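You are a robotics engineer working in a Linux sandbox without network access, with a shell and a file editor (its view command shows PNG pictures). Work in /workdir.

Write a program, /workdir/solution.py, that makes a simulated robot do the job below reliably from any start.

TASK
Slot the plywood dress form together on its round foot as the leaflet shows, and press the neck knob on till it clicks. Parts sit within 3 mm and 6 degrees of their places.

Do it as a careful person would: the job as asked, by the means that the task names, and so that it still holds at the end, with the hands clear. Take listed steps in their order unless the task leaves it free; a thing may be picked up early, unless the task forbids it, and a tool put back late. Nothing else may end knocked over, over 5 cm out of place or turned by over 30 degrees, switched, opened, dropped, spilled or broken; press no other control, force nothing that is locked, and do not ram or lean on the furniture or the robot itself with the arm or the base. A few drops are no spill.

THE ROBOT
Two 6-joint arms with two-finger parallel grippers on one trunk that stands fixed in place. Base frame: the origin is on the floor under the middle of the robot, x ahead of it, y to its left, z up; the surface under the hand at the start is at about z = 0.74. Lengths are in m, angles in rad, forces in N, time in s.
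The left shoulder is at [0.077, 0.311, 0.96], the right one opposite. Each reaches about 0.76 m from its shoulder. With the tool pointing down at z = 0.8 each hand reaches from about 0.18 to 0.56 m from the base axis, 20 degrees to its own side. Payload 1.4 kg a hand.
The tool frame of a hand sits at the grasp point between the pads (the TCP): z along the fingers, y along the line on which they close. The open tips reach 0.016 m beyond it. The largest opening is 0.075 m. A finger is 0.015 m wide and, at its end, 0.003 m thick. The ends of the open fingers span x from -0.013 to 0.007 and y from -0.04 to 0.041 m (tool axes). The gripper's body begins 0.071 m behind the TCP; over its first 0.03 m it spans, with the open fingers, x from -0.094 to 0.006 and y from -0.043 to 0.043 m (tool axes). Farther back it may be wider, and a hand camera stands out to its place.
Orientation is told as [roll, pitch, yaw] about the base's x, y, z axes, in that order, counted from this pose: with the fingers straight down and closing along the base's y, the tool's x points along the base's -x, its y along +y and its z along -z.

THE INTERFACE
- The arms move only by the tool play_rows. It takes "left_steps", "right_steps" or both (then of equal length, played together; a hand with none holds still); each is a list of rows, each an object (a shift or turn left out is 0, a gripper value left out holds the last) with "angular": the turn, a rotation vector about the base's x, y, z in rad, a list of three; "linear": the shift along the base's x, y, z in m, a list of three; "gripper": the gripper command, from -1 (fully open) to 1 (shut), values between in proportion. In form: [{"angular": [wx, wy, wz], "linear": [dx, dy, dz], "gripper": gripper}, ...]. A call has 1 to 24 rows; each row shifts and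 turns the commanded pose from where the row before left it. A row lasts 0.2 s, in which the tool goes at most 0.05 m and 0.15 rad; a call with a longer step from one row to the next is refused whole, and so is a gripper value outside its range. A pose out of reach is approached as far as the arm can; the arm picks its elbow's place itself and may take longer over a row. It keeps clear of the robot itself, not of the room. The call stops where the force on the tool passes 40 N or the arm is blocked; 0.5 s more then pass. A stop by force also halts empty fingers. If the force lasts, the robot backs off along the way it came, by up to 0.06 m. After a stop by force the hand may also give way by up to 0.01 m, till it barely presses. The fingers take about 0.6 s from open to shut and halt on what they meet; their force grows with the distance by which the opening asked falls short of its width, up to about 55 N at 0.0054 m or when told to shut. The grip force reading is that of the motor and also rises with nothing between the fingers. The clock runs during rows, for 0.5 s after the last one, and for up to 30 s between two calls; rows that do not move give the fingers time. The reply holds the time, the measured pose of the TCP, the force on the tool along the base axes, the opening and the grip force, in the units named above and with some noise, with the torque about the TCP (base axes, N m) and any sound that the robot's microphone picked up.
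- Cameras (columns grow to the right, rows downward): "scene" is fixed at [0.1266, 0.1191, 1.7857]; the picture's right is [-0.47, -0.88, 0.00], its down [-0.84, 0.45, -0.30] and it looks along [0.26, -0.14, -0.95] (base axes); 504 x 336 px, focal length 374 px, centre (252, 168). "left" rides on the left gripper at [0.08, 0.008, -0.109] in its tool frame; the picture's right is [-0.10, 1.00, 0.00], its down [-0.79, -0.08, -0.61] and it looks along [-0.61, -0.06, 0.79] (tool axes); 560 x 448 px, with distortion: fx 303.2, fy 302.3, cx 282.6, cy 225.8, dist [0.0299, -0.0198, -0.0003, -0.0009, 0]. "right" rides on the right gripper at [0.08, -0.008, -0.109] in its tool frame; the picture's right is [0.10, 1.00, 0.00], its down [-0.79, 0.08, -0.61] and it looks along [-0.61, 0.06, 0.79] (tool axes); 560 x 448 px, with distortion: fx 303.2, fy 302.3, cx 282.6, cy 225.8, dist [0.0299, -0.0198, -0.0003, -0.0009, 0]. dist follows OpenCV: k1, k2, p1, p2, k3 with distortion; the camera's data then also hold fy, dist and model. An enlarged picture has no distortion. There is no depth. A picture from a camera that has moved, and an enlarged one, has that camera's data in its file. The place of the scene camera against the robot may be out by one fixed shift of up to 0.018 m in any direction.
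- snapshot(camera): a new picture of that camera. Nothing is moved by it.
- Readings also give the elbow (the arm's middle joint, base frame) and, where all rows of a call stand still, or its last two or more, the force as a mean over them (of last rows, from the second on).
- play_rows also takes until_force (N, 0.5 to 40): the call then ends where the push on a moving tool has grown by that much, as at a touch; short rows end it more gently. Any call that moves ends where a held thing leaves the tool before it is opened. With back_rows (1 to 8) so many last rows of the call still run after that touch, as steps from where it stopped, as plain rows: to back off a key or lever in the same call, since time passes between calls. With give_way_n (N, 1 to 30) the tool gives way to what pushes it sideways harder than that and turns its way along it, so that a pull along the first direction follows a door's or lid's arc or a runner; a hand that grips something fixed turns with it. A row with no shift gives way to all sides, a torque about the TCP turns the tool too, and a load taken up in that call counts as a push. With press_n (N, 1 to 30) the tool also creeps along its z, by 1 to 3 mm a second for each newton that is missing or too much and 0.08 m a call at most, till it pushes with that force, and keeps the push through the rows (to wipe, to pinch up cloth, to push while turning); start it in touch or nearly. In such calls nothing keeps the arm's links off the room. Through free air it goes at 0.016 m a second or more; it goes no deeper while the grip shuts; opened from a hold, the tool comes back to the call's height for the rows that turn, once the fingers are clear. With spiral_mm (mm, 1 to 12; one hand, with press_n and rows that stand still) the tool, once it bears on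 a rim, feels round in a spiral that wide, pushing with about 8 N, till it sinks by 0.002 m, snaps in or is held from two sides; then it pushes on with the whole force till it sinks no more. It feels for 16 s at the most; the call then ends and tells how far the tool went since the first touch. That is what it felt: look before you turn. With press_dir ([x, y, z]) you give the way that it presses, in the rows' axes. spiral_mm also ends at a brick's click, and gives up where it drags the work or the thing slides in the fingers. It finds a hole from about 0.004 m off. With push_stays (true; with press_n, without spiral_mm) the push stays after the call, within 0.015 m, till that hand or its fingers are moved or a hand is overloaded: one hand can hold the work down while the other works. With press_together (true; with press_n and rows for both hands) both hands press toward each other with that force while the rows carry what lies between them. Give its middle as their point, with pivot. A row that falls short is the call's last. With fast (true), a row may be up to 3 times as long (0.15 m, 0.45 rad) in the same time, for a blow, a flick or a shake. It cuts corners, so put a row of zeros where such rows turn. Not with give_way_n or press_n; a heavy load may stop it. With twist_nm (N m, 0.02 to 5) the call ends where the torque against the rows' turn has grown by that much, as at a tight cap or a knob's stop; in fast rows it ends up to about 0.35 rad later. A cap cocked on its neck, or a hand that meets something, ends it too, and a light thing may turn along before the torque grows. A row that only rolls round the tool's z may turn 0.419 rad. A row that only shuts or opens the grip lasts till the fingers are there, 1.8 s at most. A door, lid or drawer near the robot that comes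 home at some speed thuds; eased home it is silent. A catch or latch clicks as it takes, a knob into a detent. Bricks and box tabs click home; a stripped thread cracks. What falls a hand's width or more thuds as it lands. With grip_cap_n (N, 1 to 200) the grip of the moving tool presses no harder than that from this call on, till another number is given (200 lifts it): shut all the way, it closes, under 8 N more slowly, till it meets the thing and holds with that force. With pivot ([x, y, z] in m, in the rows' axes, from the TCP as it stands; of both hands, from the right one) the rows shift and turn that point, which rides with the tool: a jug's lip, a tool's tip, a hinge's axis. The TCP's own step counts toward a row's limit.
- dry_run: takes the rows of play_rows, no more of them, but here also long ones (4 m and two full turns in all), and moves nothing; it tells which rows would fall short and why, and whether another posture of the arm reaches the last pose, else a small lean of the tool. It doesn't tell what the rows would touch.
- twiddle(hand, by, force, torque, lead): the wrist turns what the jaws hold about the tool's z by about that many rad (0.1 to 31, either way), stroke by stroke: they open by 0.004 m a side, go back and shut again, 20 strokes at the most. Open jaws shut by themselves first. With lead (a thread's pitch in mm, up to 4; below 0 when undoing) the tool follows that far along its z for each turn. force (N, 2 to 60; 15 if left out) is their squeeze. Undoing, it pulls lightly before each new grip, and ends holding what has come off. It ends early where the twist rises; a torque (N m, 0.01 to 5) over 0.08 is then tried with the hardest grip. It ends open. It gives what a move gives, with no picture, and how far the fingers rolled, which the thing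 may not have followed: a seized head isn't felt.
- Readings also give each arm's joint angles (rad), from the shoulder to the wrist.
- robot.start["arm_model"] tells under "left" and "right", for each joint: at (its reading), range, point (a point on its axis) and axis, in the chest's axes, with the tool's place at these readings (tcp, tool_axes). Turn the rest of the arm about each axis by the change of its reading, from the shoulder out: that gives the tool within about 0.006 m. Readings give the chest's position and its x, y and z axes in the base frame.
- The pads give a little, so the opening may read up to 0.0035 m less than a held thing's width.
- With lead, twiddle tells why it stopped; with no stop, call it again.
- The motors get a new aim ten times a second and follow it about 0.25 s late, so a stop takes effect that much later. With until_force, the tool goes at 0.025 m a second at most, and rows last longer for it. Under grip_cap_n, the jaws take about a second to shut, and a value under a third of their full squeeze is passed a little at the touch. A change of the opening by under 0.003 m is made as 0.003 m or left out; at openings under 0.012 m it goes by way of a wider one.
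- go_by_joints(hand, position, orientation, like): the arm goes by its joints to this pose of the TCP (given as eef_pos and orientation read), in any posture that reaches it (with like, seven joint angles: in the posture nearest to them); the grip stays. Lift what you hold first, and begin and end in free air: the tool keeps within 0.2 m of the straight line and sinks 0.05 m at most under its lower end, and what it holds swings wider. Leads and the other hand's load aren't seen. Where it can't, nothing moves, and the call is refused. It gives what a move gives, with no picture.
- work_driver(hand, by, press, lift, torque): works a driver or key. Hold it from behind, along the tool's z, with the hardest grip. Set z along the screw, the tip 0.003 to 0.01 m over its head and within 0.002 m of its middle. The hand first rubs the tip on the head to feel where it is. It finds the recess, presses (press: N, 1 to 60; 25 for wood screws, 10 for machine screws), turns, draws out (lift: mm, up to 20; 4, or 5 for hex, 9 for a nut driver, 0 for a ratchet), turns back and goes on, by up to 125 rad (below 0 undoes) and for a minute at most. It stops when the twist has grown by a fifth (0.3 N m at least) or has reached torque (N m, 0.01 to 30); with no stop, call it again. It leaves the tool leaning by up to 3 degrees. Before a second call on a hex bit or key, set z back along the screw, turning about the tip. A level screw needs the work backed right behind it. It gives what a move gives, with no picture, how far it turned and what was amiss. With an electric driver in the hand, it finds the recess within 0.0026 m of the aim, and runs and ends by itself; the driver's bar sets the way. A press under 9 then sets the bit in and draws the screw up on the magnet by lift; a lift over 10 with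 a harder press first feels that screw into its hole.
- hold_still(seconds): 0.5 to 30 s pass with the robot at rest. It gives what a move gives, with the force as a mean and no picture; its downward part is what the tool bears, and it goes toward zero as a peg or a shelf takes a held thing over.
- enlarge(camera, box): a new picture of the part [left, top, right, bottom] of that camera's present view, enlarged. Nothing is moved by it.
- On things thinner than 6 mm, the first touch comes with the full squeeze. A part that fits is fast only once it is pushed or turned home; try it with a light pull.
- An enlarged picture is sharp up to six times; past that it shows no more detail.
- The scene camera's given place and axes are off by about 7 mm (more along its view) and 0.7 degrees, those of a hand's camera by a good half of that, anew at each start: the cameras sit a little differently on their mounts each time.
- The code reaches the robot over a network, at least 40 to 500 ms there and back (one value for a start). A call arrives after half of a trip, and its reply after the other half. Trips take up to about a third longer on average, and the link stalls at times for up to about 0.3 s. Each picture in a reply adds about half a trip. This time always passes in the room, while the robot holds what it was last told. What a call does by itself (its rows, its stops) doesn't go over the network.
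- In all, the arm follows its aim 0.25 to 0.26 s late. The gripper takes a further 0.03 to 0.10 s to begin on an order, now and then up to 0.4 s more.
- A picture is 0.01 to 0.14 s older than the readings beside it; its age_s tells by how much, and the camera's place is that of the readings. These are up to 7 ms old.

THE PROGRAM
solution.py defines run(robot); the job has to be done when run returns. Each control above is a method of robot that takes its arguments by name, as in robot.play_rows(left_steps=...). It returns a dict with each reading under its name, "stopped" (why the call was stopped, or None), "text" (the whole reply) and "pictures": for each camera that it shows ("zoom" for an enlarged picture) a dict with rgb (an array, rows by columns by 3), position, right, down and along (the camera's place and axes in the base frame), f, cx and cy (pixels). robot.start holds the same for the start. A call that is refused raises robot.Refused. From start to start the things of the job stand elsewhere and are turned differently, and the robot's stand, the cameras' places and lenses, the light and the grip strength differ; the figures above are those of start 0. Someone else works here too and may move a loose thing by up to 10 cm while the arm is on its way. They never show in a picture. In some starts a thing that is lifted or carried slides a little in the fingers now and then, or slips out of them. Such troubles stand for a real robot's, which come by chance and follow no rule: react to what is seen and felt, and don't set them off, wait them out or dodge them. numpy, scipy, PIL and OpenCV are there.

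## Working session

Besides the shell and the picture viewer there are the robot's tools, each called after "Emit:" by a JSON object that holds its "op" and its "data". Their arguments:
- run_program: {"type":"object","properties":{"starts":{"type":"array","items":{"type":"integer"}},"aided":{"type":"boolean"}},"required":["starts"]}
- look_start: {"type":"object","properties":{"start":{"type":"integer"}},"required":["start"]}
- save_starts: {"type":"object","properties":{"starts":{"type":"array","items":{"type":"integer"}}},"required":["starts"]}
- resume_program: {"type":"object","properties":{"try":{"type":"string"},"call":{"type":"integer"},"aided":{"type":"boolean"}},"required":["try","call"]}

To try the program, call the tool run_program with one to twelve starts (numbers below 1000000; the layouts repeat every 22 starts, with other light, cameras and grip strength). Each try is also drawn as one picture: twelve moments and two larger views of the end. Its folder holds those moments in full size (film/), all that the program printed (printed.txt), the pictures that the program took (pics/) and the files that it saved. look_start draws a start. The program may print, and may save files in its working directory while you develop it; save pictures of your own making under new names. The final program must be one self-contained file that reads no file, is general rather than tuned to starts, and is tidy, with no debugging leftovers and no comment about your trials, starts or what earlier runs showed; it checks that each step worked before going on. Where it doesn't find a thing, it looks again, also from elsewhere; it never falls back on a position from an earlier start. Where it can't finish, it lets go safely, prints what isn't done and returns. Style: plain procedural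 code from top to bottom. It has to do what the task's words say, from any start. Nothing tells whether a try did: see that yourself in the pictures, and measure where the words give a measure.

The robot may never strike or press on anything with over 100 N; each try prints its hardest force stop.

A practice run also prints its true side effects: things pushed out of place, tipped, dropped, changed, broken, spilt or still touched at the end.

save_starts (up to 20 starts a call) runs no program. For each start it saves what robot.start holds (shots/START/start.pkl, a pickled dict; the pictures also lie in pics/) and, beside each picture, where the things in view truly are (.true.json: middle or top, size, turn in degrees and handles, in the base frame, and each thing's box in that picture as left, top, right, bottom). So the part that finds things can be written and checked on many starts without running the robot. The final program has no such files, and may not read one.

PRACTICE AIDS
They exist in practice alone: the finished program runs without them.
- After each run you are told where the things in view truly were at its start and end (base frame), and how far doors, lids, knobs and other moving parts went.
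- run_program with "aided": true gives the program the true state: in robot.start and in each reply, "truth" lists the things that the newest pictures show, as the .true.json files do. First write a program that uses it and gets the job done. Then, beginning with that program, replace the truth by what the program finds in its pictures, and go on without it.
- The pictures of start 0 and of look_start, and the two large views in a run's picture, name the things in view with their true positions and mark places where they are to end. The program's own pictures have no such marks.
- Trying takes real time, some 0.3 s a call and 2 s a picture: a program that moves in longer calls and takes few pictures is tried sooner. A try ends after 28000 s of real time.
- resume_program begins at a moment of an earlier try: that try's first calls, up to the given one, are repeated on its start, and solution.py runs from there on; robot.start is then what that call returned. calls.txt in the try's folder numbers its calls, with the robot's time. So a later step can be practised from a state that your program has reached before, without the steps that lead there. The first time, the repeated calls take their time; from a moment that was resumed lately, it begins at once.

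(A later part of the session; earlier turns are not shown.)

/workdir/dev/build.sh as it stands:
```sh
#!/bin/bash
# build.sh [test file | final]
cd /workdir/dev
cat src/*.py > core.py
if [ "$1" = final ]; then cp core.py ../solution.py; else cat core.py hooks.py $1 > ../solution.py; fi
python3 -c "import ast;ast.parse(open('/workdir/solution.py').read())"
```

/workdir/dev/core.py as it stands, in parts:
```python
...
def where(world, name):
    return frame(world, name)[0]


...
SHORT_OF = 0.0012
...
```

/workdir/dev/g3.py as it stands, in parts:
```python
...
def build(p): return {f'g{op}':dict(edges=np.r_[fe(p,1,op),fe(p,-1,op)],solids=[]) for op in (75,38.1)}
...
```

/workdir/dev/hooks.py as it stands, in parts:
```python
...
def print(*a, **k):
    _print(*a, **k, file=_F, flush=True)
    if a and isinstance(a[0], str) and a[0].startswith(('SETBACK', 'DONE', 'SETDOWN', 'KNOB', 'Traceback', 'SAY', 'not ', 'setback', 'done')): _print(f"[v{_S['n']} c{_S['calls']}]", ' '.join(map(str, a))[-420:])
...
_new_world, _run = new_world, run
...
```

Emit:
{"op": "run_program", "data": {"starts": [93021,93006,92021,81005,81001,81008,81010,82001,90015,90020], "aided": true}}

```text
start 93021: the program ran to its end; ended at 830 s after 621 calls; force stops 0; side effects: df skirt b is still touched; picture: runs/058_start93021/film.png
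truly, at the start (base frame, m): weighted round foot middle [0.565, -0.014, 0.751], turned -140.0 degrees; short skirt panel middle [0.467, 0.247, 0.799], turned -91.0 degrees; tall skirt panel middle [0.622, 0.243, 0.811], turned -91.0 degrees; wide bodice panel middle [0.548, 0.295, 0.792], turned -91.0 degrees; narrow bodice panel middle [0.546, 0.193, 0.78], turned -91.0 degrees; large hoop middle [0.61, -0.265, 0.758], turned -90.0 degrees; middle hoop middle [0.47, -0.317, 0.758], turned -90.0 degrees; small hoop middle [0.5, -0.19, 0.758], turned -90.0 degrees; neck knob middle [0.566, -0.375, 0.761], turned -32.0 degrees; cardboard base middle [0.522, -0.496, 0.745], turned 78.0 degrees; dress panel board middle [0.527, 0.245, 0.75], turned -91.0 degrees; dress hoop board middle [0.54, -0.255, 0.748], turned -90.0 degrees
truly, at the end (base frame, m): weighted round foot middle [0.561, -0.008, 0.751], turned -165.0 degrees; short skirt panel middle [0.562, -0.008, 0.801], turned -165.0 degrees; tall skirt panel middle [0.564, -0.007, 0.931], turned -76.0 degrees; wide bodice panel middle [0.548, 0.295, 0.792], turned -91.0 degrees; narrow bodice panel middle [0.546, 0.193, 0.78], turned -91.0 degrees; large hoop middle [0.61, -0.265, 0.758], turned -90.0 degrees; middle hoop middle [0.47, -0.317, 0.758], turned -90.0 degrees; small hoop middle [0.5, -0.19, 0.758], turned -90.0 degrees; neck knob middle [0.566, -0.375, 0.761], turned -32.0 degrees; dress hoop board middle [0.54, -0.255, 0.748], turned -90.0 degrees; dress form leaflet middle [0.802, -0.051, 0.873], turned -91.0 degrees; cardboard base middle [0.522, -0.496, 0.745], turned 78.0 degrees; dress panel board middle [0.527, 0.245, 0.75], turned -91.0 degrees
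[v27 c84] SAY turned -28
[v179 c427] setback: the left hand was held up
[v243 c573] setback: the tall skirt would not go into its seat
[v246 c589] SETDOWN tall skirt [0.35 0.02 0.75] 1
views 252 calls 621 real 721 sim 830.1

start 93006: the program ran to its end; ended at 384 s after 323 calls; force stops 0; side effects: df skirt b is still touched; picture: runs/058_start93006/film.png
truly, at the start (base frame, m): weighted round foot middle [0.541, 0.037, 0.751], turned -66.0 degrees; short skirt panel middle [0.489, 0.301, 0.799], turned -92.0 degrees; tall skirt panel middle [0.644, 0.296, 0.811], turned -92.0 degrees; wide bodice panel middle [0.571, 0.348, 0.792], turned -92.0 degrees; narrow bodice panel middle [0.567, 0.247, 0.78], turned -92.0 degrees; large hoop middle [0.61, -0.215, 0.758], turned -90.0 degrees; middle hoop middle [0.47, -0.267, 0.758], turned -90.0 degrees; small hoop middle [0.5, -0.14, 0.758], turned -90.0 degrees; neck knob middle [0.413, -0.135, 0.761], turned 79.0 degrees; cardboard base middle [0.48, -0.423, 0.745], turned 89.0 degrees; dress panel board middle [0.549, 0.299, 0.75], turned -92.0 degrees; dress hoop board middle [0.54, -0.205, 0.748], turned -90.0 degrees
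truly, at the end (base frame, m): weighted round foot middle [0.54, 0.037, 0.751], turned -66.0 degrees; short skirt panel middle [0.539, 0.038, 0.801], turned -156.0 degrees; tall skirt panel middle [0.538, 0.039, 0.859], turned -66.0 degrees; wide bodice panel middle [0.571, 0.348, 0.792], turned -92.0 degrees; narrow bodice panel middle [0.567, 0.247, 0.78], turned -92.0 degrees; large hoop middle [0.61, -0.215, 0.758], turned -90.0 degrees; middle hoop middle [0.47, -0.267, 0.758], turned -90.0 degrees; small hoop middle [0.5, -0.14, 0.758], turned -90.0 degrees; neck knob middle [0.413, -0.135, 0.761], turned 79.0 degrees; dress hoop board middle [0.54, -0.205, 0.748], turned -90.0 degrees; dress form leaflet middle [0.817, -0.062, 0.873], turned -90.0 degrees; dress panel board middle [0.549, 0.299, 0.75], turned -92.0 degrees; cardboard base middle [0.48, -0.423, 0.745], turned 89.0 degrees
views 141 calls 323 real 450 sim 384.0

start 92021: the program ran to its end; ended at 614 s after 449 calls; force stops 0; side effects: df skirt b is still touched; picture: runs/058_start92021/film.png
truly, at the start (base frame, m): weighted round foot middle [0.522, 0.036, 0.751], turned -94.0 degrees; short skirt panel middle [0.471, 0.279, 0.799], turned -91.0 degrees; tall skirt panel middle [0.626, 0.277, 0.811], turned -91.0 degrees; wide bodice panel middle [0.552, 0.328, 0.792], turned -91.0 degrees; narrow bodice panel middle [0.55, 0.226, 0.78], turned -91.0 degrees; large hoop middle [0.61, -0.215, 0.758], turned -90.0 degrees; middle hoop middle [0.47, -0.267, 0.758], turned -90.0 degrees; small hoop middle [0.5, -0.14, 0.758], turned -90.0 degrees; neck knob middle [0.52, -0.081, 0.761], turned -90.0 degrees; cardboard base middle [0.566, -0.46, 0.745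], turned 90.0 degrees; dress panel board middle [0.531, 0.278, 0.75], turned -91.0 degrees; dress hoop board middle [0.54, -0.205, 0.748], turned -90.0 degrees
truly, at the end (base frame, m): weighted round foot middle [0.522, 0.036, 0.751], turned -85.0 degrees; short skirt panel middle [0.52, 0.037, 0.802], turned -85.0 degrees; tall skirt panel middle [0.518, 0.038, 0.863], turned -175.0 degrees; wide bodice panel middle [0.551, 0.328, 0.792], turned -91.0 degrees; narrow bodice panel middle [0.55, 0.227, 0.78], turned -91.0 degrees; large hoop middle [0.61, -0.215, 0.758], turned -90.0 degrees; middle hoop middle [0.47, -0.267, 0.758], turned -90.0 degrees; small hoop middle [0.5, -0.14, 0.758], turned -90.0 degrees; dress hoop board middle [0.54, -0.205, 0.748], turned -90.0 degrees; dress panel board middle [0.531, 0.278, 0.75], turned -91.0 degrees; dress form leaflet middle [0.794, 0.033, 0.873], turned -91.0 degrees
[v12 c46] SETDOWN knob [ 0.35 -0.02  0.75] 2
[v39 c136] SAY turned 12
[v69 c207] setback: the left hand was held up
[v115 c301] setback: the tall skirt is not to be seen over the short skirt
[v118 c317] SETDOWN tall skirt [0.39 0.06 0.75] 4
views 172 calls 449 real 599 sim 613.7

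start 81005: the program ran to its end; ended at 488 s after 370 calls; force stops 0; side effects: df skirt b is still touched; picture: runs/058_start81005/film.png
truly, at the start (base frame, m): weighted round foot middle [0.498, 0.056, 0.751], turned 1.0 degrees; short skirt panel middle [0.47, 0.281, 0.799], turned -93.0 degrees; tall skirt panel middle [0.625, 0.272, 0.811], turned -93.0 degrees; wide bodice panel middle [0.553, 0.327, 0.792], turned -93.0 degrees; narrow bodice panel middle [0.547, 0.225, 0.78], turned -93.0 degrees; large hoop middle [0.6, -0.214, 0.758], turned -91.0 degrees; middle hoop middle [0.459, -0.264, 0.758], turned -91.0 degrees; small hoop middle [0.491, -0.137, 0.758], turned -91.0 degrees; neck knob middle [0.564, -0.043, 0.753], turned 168.0 degrees; dress hoop board middle [0.53, -0.203, 0.748], turned -91.0 degrees; dress panel board middle [0.53, 0.278, 0.75], turned -93.0 degrees
truly, at the end (base frame, m): weighted round foot middle [0.498, 0.057, 0.751], turned 1.0 degrees; short skirt panel middle [0.497, 0.056, 0.801], turned -89.0 degrees; tall skirt panel middle [0.496, 0.058, 0.862], turned -179.0 degrees; wide bodice panel middle [0.553, 0.327, 0.792], turned -93.0 degrees; narrow bodice panel middle [0.547, 0.225, 0.78], turned -93.0 degrees; large hoop middle [0.6, -0.214, 0.758], turned -91.0 degrees; middle hoop middle [0.459, -0.264, 0.758], turned -91.0 degrees; small hoop middle [0.491, -0.137, 0.758], turned -91.0 degrees; neck knob middle [0.353, 0.056, 0.753], turned 151.0 degrees; dress panel board middle [0.53, 0.278, 0.75], turned -93.0 degrees; dress hoop board middle [0.53, -0.203, 0.748], turned -91.0 degrees; dress form leaflet middle [0.804, 0.034, 0.873], turned -90.0 degrees
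[v12 c44] SETDOWN knob [0.35 0.06 0.75] 1
views 158 calls 370 real 536 sim 487.6

start 81001: the program ran to its end; ended at 504 s after 439 calls; force stops 0; side effects: df skirt b is still touched; picture: runs/058_start81001/film.png
truly, at the start (base frame, m): weighted round foot middle [0.586, 0.057, 0.751], turned 4.0 degrees; short skirt panel middle [0.445, 0.296, 0.799], turned -90.0 degrees; tall skirt panel middle [0.6, 0.295, 0.811], turned -90.0 degrees; wide bodice panel middle [0.526, 0.345, 0.792], turned -90.0 degrees; narrow bodice panel middle [0.525, 0.244, 0.78], turned -90.0 degrees; large hoop middle [0.61, -0.215, 0.758], turned -90.0 degrees; middle hoop middle [0.47, -0.267, 0.758], turned -90.0 degrees; small hoop middle [0.5, -0.14, 0.758], turned -90.0 degrees; neck knob middle [0.386, -0.134, 0.757], turned 8.0 degrees; cardboard base middle [0.562, -0.449, 0.745], turned 102.0 degrees; dress panel board middle [0.505, 0.295, 0.75], turned -90.0 degrees; dress hoop board middle [0.54, -0.205, 0.748], turned -90.0 degrees
truly, at the end (base frame, m): weighted round foot middle [0.586, 0.058, 0.751], turned 13.0 degrees; short skirt panel middle [0.584, 0.058, 0.801], turned -77.0 degrees; tall skirt panel middle [0.582, 0.058, 0.86], turned -167.0 degrees; wide bodice panel middle [0.526, 0.345, 0.792], turned -90.0 degrees; narrow bodice panel middle [0.525, 0.244, 0.78], turned -90.0 degrees; large hoop middle [0.61, -0.215, 0.758], turned -90.0 degrees; middle hoop middle [0.47, -0.267, 0.758], turned -90.0 degrees; small hoop middle [0.5, -0.14, 0.758], turned -90.0 degrees; neck knob middle [0.386, -0.134, 0.757], turned 8.0 degrees; dress form leaflet middle [0.798, 0.15, 0.873], turned -93.0 degrees; dress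 hoop board middle [0.54, -0.205, 0.748], turned -90.0 degrees; dress panel board middle [0.505, 0.295, 0.75], turned -90.0 degrees
[v31 c94] SAY turned 12
views 199 calls 439 real 589 sim 503.7

start 81008: the program ran to its end; ended at 499 s after 405 calls; force stops 0; side effects: df skirt b is still touched; picture: runs/058_start81008/film.png
truly, at the start (base frame, m): weighted round foot middle [0.578, 0.062, 0.751], turned 7.0 degrees; short skirt panel middle [0.442, 0.299, 0.799], turned -84.0 degrees; tall skirt panel middle [0.596, 0.316, 0.811], turned -84.0 degrees; wide bodice panel middle [0.516, 0.358, 0.792], turned -84.0 degrees; narrow bodice panel middle [0.527, 0.257, 0.78], turned -84.0 degrees; large hoop middle [0.61, -0.165, 0.758], turned -90.0 degrees; middle hoop middle [0.47, -0.217, 0.758], turned -90.0 degrees; small hoop middle [0.5, -0.09, 0.758], turned -90.0 degrees; dress hoop board middle [0.54, -0.155, 0.748], turned -90.0 degrees; dress panel board middle [0.502, 0.306, 0.75], turned -84.0 degrees; cardboard base middle [0.575, -0.398, 0.745], turned 71.0 degrees
truly, at the end (base frame, m): weighted round foot middle [0.578, 0.063, 0.751], turned 16.0 degrees; short skirt panel middle [0.573, 0.07, 0.813], turned -80.0 degrees; tall skirt panel middle [0.574, 0.071, 0.873], turned -168.0 degrees; wide bodice panel middle [0.516, 0.358, 0.792], turned -84.0 degrees; narrow bodice panel middle [0.527, 0.257, 0.78], turned -84.0 degrees; large hoop middle [0.61, -0.165, 0.758], turned -90.0 degrees; middle hoop middle [0.47, -0.217, 0.758], turned -90.0 degrees; small hoop middle [0.5, -0.09, 0.758], turned -90.0 degrees; dress hoop board middle [0.54, -0.155, 0.748], turned -90.0 degrees; dress form leaflet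 middle [0.794, 0.008, 0.873], turned -89.0 degrees; dress panel board middle [0.502, 0.306, 0.75], turned -84.0 degrees; cardboard base middle [0.575, -0.398, 0.745], turned 71.0 degrees
[v25 c85] SAY turned 12
views 177 calls 405 real 535 sim 498.7

start 81010: the program ran to its end; ended at 576 s after 338 calls; force stops 0; side effects: df skirt b is still touched; picture: runs/058_start81010/film.png
truly, at the start (base frame, m): weighted round foot middle [0.461, 0.086, 0.751], turned 167.0 degrees; short skirt panel middle [0.457, 0.322, 0.799], turned -90.0 degrees; tall skirt panel middle [0.612, 0.323, 0.811], turned -90.0 degrees; wide bodice panel middle [0.536, 0.372, 0.792], turned -90.0 degrees; narrow bodice panel middle [0.537, 0.271, 0.78], turned -90.0 degrees; large hoop middle [0.61, -0.165, 0.758], turned -90.0 degrees; middle hoop middle [0.47, -0.217, 0.758], turned -90.0 degrees; small hoop middle [0.5, -0.09, 0.758], turned -90.0 degrees; neck knob middle [0.441, 0.006, 0.753], turned 156.0 degrees; dress hoop board middle [0.54, -0.155, 0.748], turned -90.0 degrees; dress panel board middle [0.517, 0.322, 0.75], turned -90.0 degrees
truly, at the end (base frame, m): weighted round foot middle [0.462, 0.086, 0.751], turned 176.0 degrees; short skirt panel middle [0.461, 0.087, 0.801], turned -94.0 degrees; tall skirt panel middle [0.461, 0.088, 0.861], turned 176.0 degrees; wide bodice panel middle [0.536, 0.372, 0.792], turned -90.0 degrees; narrow bodice panel middle [0.537, 0.271, 0.78], turned -90.0 degrees; large hoop middle [0.61, -0.165, 0.758], turned -90.0 degrees; middle hoop middle [0.47, -0.217, 0.758], turned -90.0 degrees; small hoop middle [0.5, -0.09, 0.758], turned -90.0 degrees; neck knob middle [0.345, -0.02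, 0.753], turned -70.0 degrees; dress panel board middle [0.517, 0.322, 0.75], turned -90.0 degrees; dress hoop board middle [0.54, -0.155, 0.748], turned -90.0 degrees; dress form leaflet middle [0.801, 0.077, 0.873], turned -91.0 degrees
[v12 c48] SETDOWN knob [ 0.35 -0.02  0.75] 1
[v34 c113] SAY turned 12
views 144 calls 338 real 532 sim 575.5

start 82001: the program ran to its end; ended at 549 s after 423 calls; force stops 0; side effects: df skirt b is still touched; picture: runs/058_start82001/film.png
truly, at the start (base frame, m): weighted round foot middle [0.487, 0.07, 0.751], turned 27.0 degrees; short skirt panel middle [0.448, 0.314, 0.799], turned -73.0 degrees; tall skirt panel middle [0.597, 0.358, 0.811], turned -73.0 degrees; wide bodice panel middle [0.511, 0.385, 0.792], turned -73.0 degrees; narrow bodice panel middle [0.54, 0.287, 0.78], turned -73.0 degrees; large hoop middle [0.622, -0.167, 0.758], turned -90.0 degrees; middle hoop middle [0.482, -0.219, 0.758], turned -90.0 degrees; small hoop middle [0.512, -0.092, 0.758], turned -90.0 degrees; neck knob middle [0.363, -0.184, 0.753], turned 105.0 degrees; cardboard base middle [0.539, -0.407, 0.745], turned 101.0 degrees; dress panel board middle [0.506, 0.331, 0.75], turned -73.0 degrees
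truly, at the end (base frame, m): weighted round foot middle [0.486, 0.069, 0.751], turned 27.0 degrees; short skirt panel middle [0.486, 0.069, 0.801], turned -153.0 degrees; tall skirt panel middle [0.484, 0.068, 0.861], turned -63.0 degrees; wide bodice panel middle [0.51, 0.384, 0.792], turned -73.0 degrees; narrow bodice panel middle [0.54, 0.287, 0.78], turned -73.0 degrees; large hoop middle [0.622, -0.167, 0.758], turned -90.0 degrees; middle hoop middle [0.482, -0.219, 0.758], turned -90.0 degrees; small hoop middle [0.512, -0.092, 0.758], turned -90.0 degrees; neck knob middle [0.344, 0.105, 0.753], turned -29.0 degrees; dress hoop board middle [0.552, -0.157, 0.748], turned -90.0 degrees; dress panel board middle [0.506, 0.331, 0.75], turned -73.0 degrees; dress form leaflet middle [0.813, 0.06, 0.873], turned -89.0 degrees; cardboard base middle [0.539, -0.407, 0.745], turned 101.0 degrees
[v13 c48] SETDOWN knob [0.35 0.1  0.75] 4
[v109 c258] setback: the tall skirt would not go into its seat
views 182 calls 423 real 579 sim 548.7

start 90015: the program ran to its end; ended at 453 s after 367 calls; force stops 0; side effects: df skirt b is still touched; picture: runs/058_start90015/film.png
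truly, at the start (base frame, m): weighted round foot middle [0.498, 0.033, 0.751], turned -30.0 degrees; short skirt panel middle [0.474, 0.296, 0.799], turned -95.0 degrees; tall skirt panel middle [0.629, 0.283, 0.811], turned -95.0 degrees; wide bodice panel middle [0.558, 0.339, 0.792], turned -95.0 degrees; narrow bodice panel middle [0.55, 0.238, 0.78], turned -95.0 degrees; large hoop middle [0.61, -0.215, 0.758], turned -90.0 degrees; middle hoop middle [0.47, -0.267, 0.758], turned -90.0 degrees; small hoop middle [0.5, -0.14, 0.758], turned -90.0 degrees; neck knob middle [0.327, -0.118, 0.753], turned -85.0 degrees; dress hoop board middle [0.54, -0.205, 0.748], turned -90.0 degrees; dress panel board middle [0.534, 0.291, 0.75], turned -95.0 degrees
truly, at the end (base frame, m): weighted round foot middle [0.499, 0.03, 0.751], turned -4.0 degrees; short skirt panel middle [0.499, 0.03, 0.806], turned -94.0 degrees; tall skirt panel middle [0.5, 0.03, 0.86], turned 176.0 degrees; wide bodice panel middle [0.558, 0.339, 0.792], turned -95.0 degrees; narrow bodice panel middle [0.55, 0.238, 0.78], turned -95.0 degrees; large hoop middle [0.61, -0.215, 0.758], turned -90.0 degrees; middle hoop middle [0.47, -0.267, 0.758], turned -90.0 degrees; small hoop middle [0.5, -0.14, 0.758], turned -90.0 degrees; neck knob middle [0.327, -0.118, 0.753], turned -85.0 degrees; dress hoop board middle [0.54, -0.205, 0.748], turned -90.0 degrees; dress panel board middle [0.534, 0.291, 0.75], turned -95.0 degrees; dress form leaflet middle [0.81, 0.025, 0.873], turned -90.0 degrees
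[v29 c93] SAY turned 28
views 163 calls 367 real 493 sim 453.2

start 90020: the program ran to its end; ended at 514 s after 423 calls; force stops 0; side effects: df skirt b is still touched; picture: runs/058_start90020/film.png
truly, at the start (base frame, m): weighted round foot middle [0.576, 0.028, 0.751], turned -31.0 degrees; short skirt panel middle [0.469, 0.255, 0.799], turned -90.0 degrees; tall skirt panel middle [0.624, 0.256, 0.811], turned -90.0 degrees; wide bodice panel middle [0.548, 0.305, 0.792], turned -90.0 degrees; narrow bodice panel middle [0.549, 0.204, 0.78], turned -90.0 degrees; large hoop middle [0.61, -0.215, 0.758], turned -90.0 degrees; middle hoop middle [0.47, -0.267, 0.758], turned -90.0 degrees; small hoop middle [0.5, -0.14, 0.758], turned -90.0 degrees; neck knob middle [0.411, -0.115, 0.761], turned -156.0 degrees; cardboard base middle [0.54, -0.424, 0.745], turned 94.0 degrees; dress panel board middle [0.529, 0.255, 0.75], turned -90.0 degrees
truly, at the end (base frame, m): weighted round foot middle [0.578, 0.027, 0.751], turned -73.0 degrees; short skirt panel middle [0.574, 0.03, 0.813], turned -159.0 degrees; tall skirt panel middle [0.574, 0.031, 0.862], turned -72.0 degrees; wide bodice panel middle [0.548, 0.305, 0.792], turned -90.0 degrees; narrow bodice panel middle [0.549, 0.204, 0.78], turned -90.0 degrees; large hoop middle [0.61, -0.215, 0.758], turned -90.0 degrees; middle hoop middle [0.47, -0.267, 0.758], turned -90.0 degrees; small hoop middle [0.5, -0.14, 0.758], turned -90.0 degrees; neck knob middle [0.411, -0.115, 0.761], turned -156.0 degrees; dress hoop board middle [0.54, -0.205, 0.748], turned -90.0 degrees; dress form leaflet middle [0.801, 0.033, 0.873], turned -89.0 degrees; dress panel board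 middle [0.529, 0.255, 0.75], turned -90.0 degrees; cardboard base middle [0.54, -0.424, 0.745], turned 94.0 degrees
[v30 c97] SAY turned -44
views 174 calls 423 real 536 sim 514.2
```

```bash
cd /workdir/dev; cat src_056/*.py > ../solution.py; b=$(ls ../runs | tail -1 | cut -c1-3); echo batch $b; python3 cyc.py $b | cut -c1-170; sync
```

```text
batch 058
058_start81001
   0 58 v 35 ok 116/5 106/1 81/4 87/1 61/2 61/2 43/5 37/5 17/6 0/7
   0.0024 58 v 55 ok 47/6 47/4 46/4 45/6 43/6 40/8 36/8 21/12 17/13 16/7 3/10 2/12
   0.0012 59 v 79 ok 48/7 45/2 37/3 17/4 2/7
   0 58 v 89 ok 50/8 47/1 38/2 17/3 2/5
   0.0024 59 v 99 ok 49/8 46/1 40/5 35/4 18/7 9/16 11/5 5/2 5/8 2/10
   0.0012 59 v 119 ok 48/7 43/1 40/4 34/2 18/4 1/6
   0 58 v 131 ok 42/7 53/2 46/4 46/5 44/4 39/5 35/4 19/6 16/6 12/18 12/5 18/2 11/13 13/3 18/1 12/13 11/5 4/1 2/1
   0.0024 62 v 169 ok 48/10 46/0 36/3 36/3 19/4 14/3 3/7 2/9
   0.0012 62 v 185 ok 48/9 45/1 44/1 37/1 15/2 15/2 2/4
058_start81005
   0.0012 45 v 32 ok 119/4 105/2 84/4 87/2 64/2 61/2 39/3 17/3 0/4
   0 44 v 50 ok 48/6 46/2 39/3 35/3 15/2 0/4
   0.0024 45 v 62 ok 48/7 46/2 47/1 37/2 37/2 16/2 1/4
   0.0012 44 v 76 ok 42/6 53/3 45/3 46/1 36/0 17/1 2/4
   0 45 v 90 ok 49/8 46/1 45/2 38/1 15/0 2/3
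   0.0024 44 v 102 ok 49/8 45/3 38/2 36/2 14/1 1/2
   0.0012 44 v 114 ok 50/7 47/3 44/5 39/3 33/5 16/4 1/3
   0 44 v 128 ok 51/7 44/4 39/2 32/4 35/3 18/2 1/1
   0.0024 44 v 142 ok 48/9 47/2 46/3 45/2 38/3 14/1 6/8 0/8
058_start81008
   0.0012 59 v 29 ok 120/3 105/4 105/3 104/4 89/1 86/2 85/3 66/2 58/3 60/3 43/3 35/2 19/3 16/3 11/14 11/5 9/5 -0/5
   0 59 v 65 ok 49/10 44/4 38/3 18/2 11/12 -0/13
   0.0024 61 v 77 ok 47/10 45/3 40/1 33/2 19/2 16/2 17/3 3/6 0/8
   0.0012 62 v 95 ok 49/9 45/2 44/3 36/3 16/3 1/5
   0 61 v 107 ok 47/8 47/1 46/1 37/2 17/2 0/3
   0.0024 61 v 119 ok 48/7 45/2 37/3 37/3 16/3 12/3 7/6 2/10 1/12
   0.0012 63 v 137 ok 50/7 45/2 41/6 33/3 16/3 0/4
   0 62 v 149 ok 47/8 46/2 39/2 36/2 16/2 0/3
   0.0024 61 v 161 ok 36/8 46/2 45/3 45/4 36/4 17/5 17/5 0/6
058_start81010
   0 49 v 38 ok 119/4 107/3 86/2 85/2 64/2 60/2 60/2 39/3 16/4 0/4
   0.0024 49 v 58 ok 51/5 46/2 36/2 15/2 2/4
   0.0012 50 v 68 ok 50/5 44/2 38/1 16/1 0/2
   0 50 v 78 ok 50/5 46/2 46/0 38/2 16/1 0/3
   0.0024 49 v 90 ok 48/6 44/1 37/1 16/1 0/2
   0.0012 49 v 100 ok 49/6 46/1 35/1 16/1 0/2
   0 49 v 110 ok 52/3 46/2 35/2 16/1 0/2
   0.0024 49 v 120 ok 50/5 45/2 36/2 16/3 14/2 3/4 0/5
   0.0012 50 v 134 ok 50/6 44/1 36/1 16/1 0/1
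058_start82001
   0.0012 45 v 35 ok 120/3 108/3 84/3 86/3 62/4 38/3 38/3 17/4 6/10 -0/11
   0 45 v 55 ok 48/5 46/4 34/3 39/5 37/7 12/4 16/5 1/5
   0.0024 45 v 71 d not go into its seat 50/4 46/4 39/6 32/5 38/6 37/26 40/2 37/1 35/17 37/2 38/5 15/5 16/4 10/13 11/2 11/3 10/3 7/11 7/19
   0.0012 47 v 112 ok 122/2 104/4 85/4 65/2 59/3 40/3 16/2 0/2
   0 46 v 128 ok 49/7 43/5 39/3 34/4 18/3 0/3
   0.0024 46 v 140 ok 47/8 45/3 37/3 15/2 1/2
   0.0012 46 v 150 ok 48/7 44/3 38/3 16/2 0/3
   0 46 v 160 ok 48/7 45/2 39/3 34/2 15/2 0/1
   0.0024 46 v 172 ok 49/8 45/3 37/2 18/2 1/4
058_start90015
   0.0024 55 v 33 ok 120/2 106/2 86/1 87/2 60/2 42/4 36/3 36/3 15/2 15/2 2/5
   0.0012 54 v 55 ok 49/4 45/1 44/2 37/5 34/2 18/3 11/14 13/4 16/2 2/5
   0 55 v 75 ok 48/6 44/1 36/2 18/3 16/3 2/6
   0.0024 54 v 87 ok 48/8 45/1 36/1 18/2 2/6
   0.0012 55 v 97 ok 51/6 44/2 38/1 38/1 15/2 1/2
   0 55 v 109 ok 48/8 46/1 38/2 17/4 16/4 2/6
   0.0024 55 v 121 ok 47/7 47/1 37/1 16/0 2/3
   0.0012 55 v 131 ok 47/8 46/3 39/4 32/3 34/4 20/2 16/2 2/4
   0 55 v 147 ok 49/6 43/3 45/2 46/3 35/2 19/4 15/3 0/4
058_start90020
   0.0012 55 v 34 ok 114/9 106/1 104/4 106/1 81/4 84/2 65/4 60/2 40/4 17/5 0/6
   0 54 v 56 ok 50/5 46/0 44/2 40/3 36/3 18/5 2/7
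   0.0024 54 v 70 ok 52/5 44/3 36/3 36/3 16/3 2/6
   0.0012 54 v 82 ok 49/5 46/2 45/3 46/2 35/2 20/4 17/4 0/6
   0 54 v 98 ok 37/7 56/4 44/1 34/2 22/4 15/3 1/4
   0.0024 54 v 112 ok 48/7 45/1 45/1 36/1 37/1 18/3 1/5
   0.0012 54 v 126 ok 38/9 43/2 45/4 56/2 47/5 46/15 48/4 47/3 39/5 37/6 17/7 2/10
   0 55 v 150 ok 47/8 45/2 40/4 36/4 17/5 2/7
   0.0024 54 v 162 ok 46/8 45/3 40/1 37/2 18/4 2/7
058_start92021
   0.0012 55 v 43 ok 117/6 105/2 85/2 85/2 62/2 56/19 57/5 62/2 38/2 16/2 1/4
   0 57 v 65  left hand was held up 39/6 55/5
   0.0024 56 v 71 ok 119/1 105/2 87/1 60/1 62/0 37/2 37/2 19/1 15/2 1/4
   0.0012 56 v 91 ok 50/7 44/2 40/2 31/4 18/2 1/3
   0 56 v 103 ok 50/5 44/2 37/1 16/2 -0/2
   0.0024 56 v 113 n over the short skirt 48/7
   0.0012 69 v 124 ok 118/2 105/1 106/3 87/3 61/3 36/2 17/3 16/3 3/6 0/6
   0 69 v 144 ok 49/5 45/2 34/1 18/3 0/3
   0.0024 68 v 154 ok 48/7 45/1 45/2 36/2 36/2 18/5 15/5 7/12 2/15
058_start93006
   0.0024 54 v 33 ok 116/5 108/1 82/4 65/2 62/2 39/3 39/4 15/4 0/4
   0.0012 53 v 51 ok 50/7 46/2 47/3 37/4 14/2 14/2 0/3
   0 53 v 65 ok 37/8 59/3 44/2 35/1 18/2 -0/3
   0.0024 53 v 77 ok 49/7 46/2 38/0 15/1 1/2
   0.0012 53 v 87 ok 49/9 46/1 38/3 18/4 -0/5
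   0 53 v 97 ok 49/7 45/2 36/2 16/3 0/3
   0.0024 53 v 107 ok 48/7 45/1 36/1 16/0 2/4
   0.0012 53 v 117 ok 38/7 55/2 42/3 36/3 21/2 14/1 2/3
   0 53 v 131 ok 49/6 44/1 38/2 16/3 1/5
058_start93021
   0.0024 64 v 31 ok 124/4 106/3 86/3 84/3 63/4 63/6 38/6 38/5 14/4 12/1 10/8 10/18 14/3 9/6 4/11 3/14 7/7 7/2 4/7 2/9
   0.0012 64 v 71 ok 49/8 45/2 44/2 37/4 15/3 12/13 12/4 18/2 1/1
   0 64 v 89 ok 38/11 54/4 46/3 44/6 45/9 44/12 43/3 46/2 45/6 46/5 47/6 39/8 33/8 36/6 23/5 20/9 11/6 10/15 10/5 7/2 1/4
   0.0024 66 v 131 ok 50/7 47/2 38/4 16/5 16/5 2/8
   0.0012 68 v 143 ok 47/10 46/4 38/6 15/5 2/8
   0 68 v 153 ok 49/6 43/2 45/3 45/3 43/3 42/6 41/11 30/5 36/3 21/6 11/6 0/4
   0.0024 67 v 177  left hand was held up 48/7
   0.0012 68 v 181 ok 123/2 103/1 107/2 88/2 85/2 60/2 40/3 36/3 17/3 16/3 0/5
   0 68 v 203 d not go into its seat 50/6 44/4 40/7 31/3 36/2 28/15 29/2 43/10 39/14 48/3 49/8 52/9 42/15 48/1 52/10 44/4 38/6 13/5 16/2 12/13
0 n 30 with tab jam 3 tab jams 5 high 4 failed 2
0.0012 n 30 with tab jam 3 tab jams 3 high 2 failed 0
0.0024 n 30 with tab jam 4 tab jams 4 high 3 failed 3
```

```bash
cd /workdir/dev; cat > t20.py <<'E'

# stop after the tall skirt is in
_lower1 = lower
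class _End(BaseException): pass
def lower(world, hand, name):
    if name != 'tall skirt': return _lower1(world, hand, name)
    print('CYCLE', SHORT_OF, 'tilt', round(np.degrees(np.arccos(-where(world, hand)[2, 2]))))
    _lower1(world, hand, name); print('ENDCYCLE')
    raise _End
def ready_knob(world): pass
def _test(robot):
    try: _run(robot)
    except _End: pass
E
./build.sh t20.py
cat > NOW.md <<'E'
src_056 = verified final (batch 056, 12/12). src = src_056 + SHORT_OF offset for the tall skirt (under test, t20.py, cyc.py).
The last run_program call must be made with ./build.sh final.
E
sync
```

```text
(no output)
```

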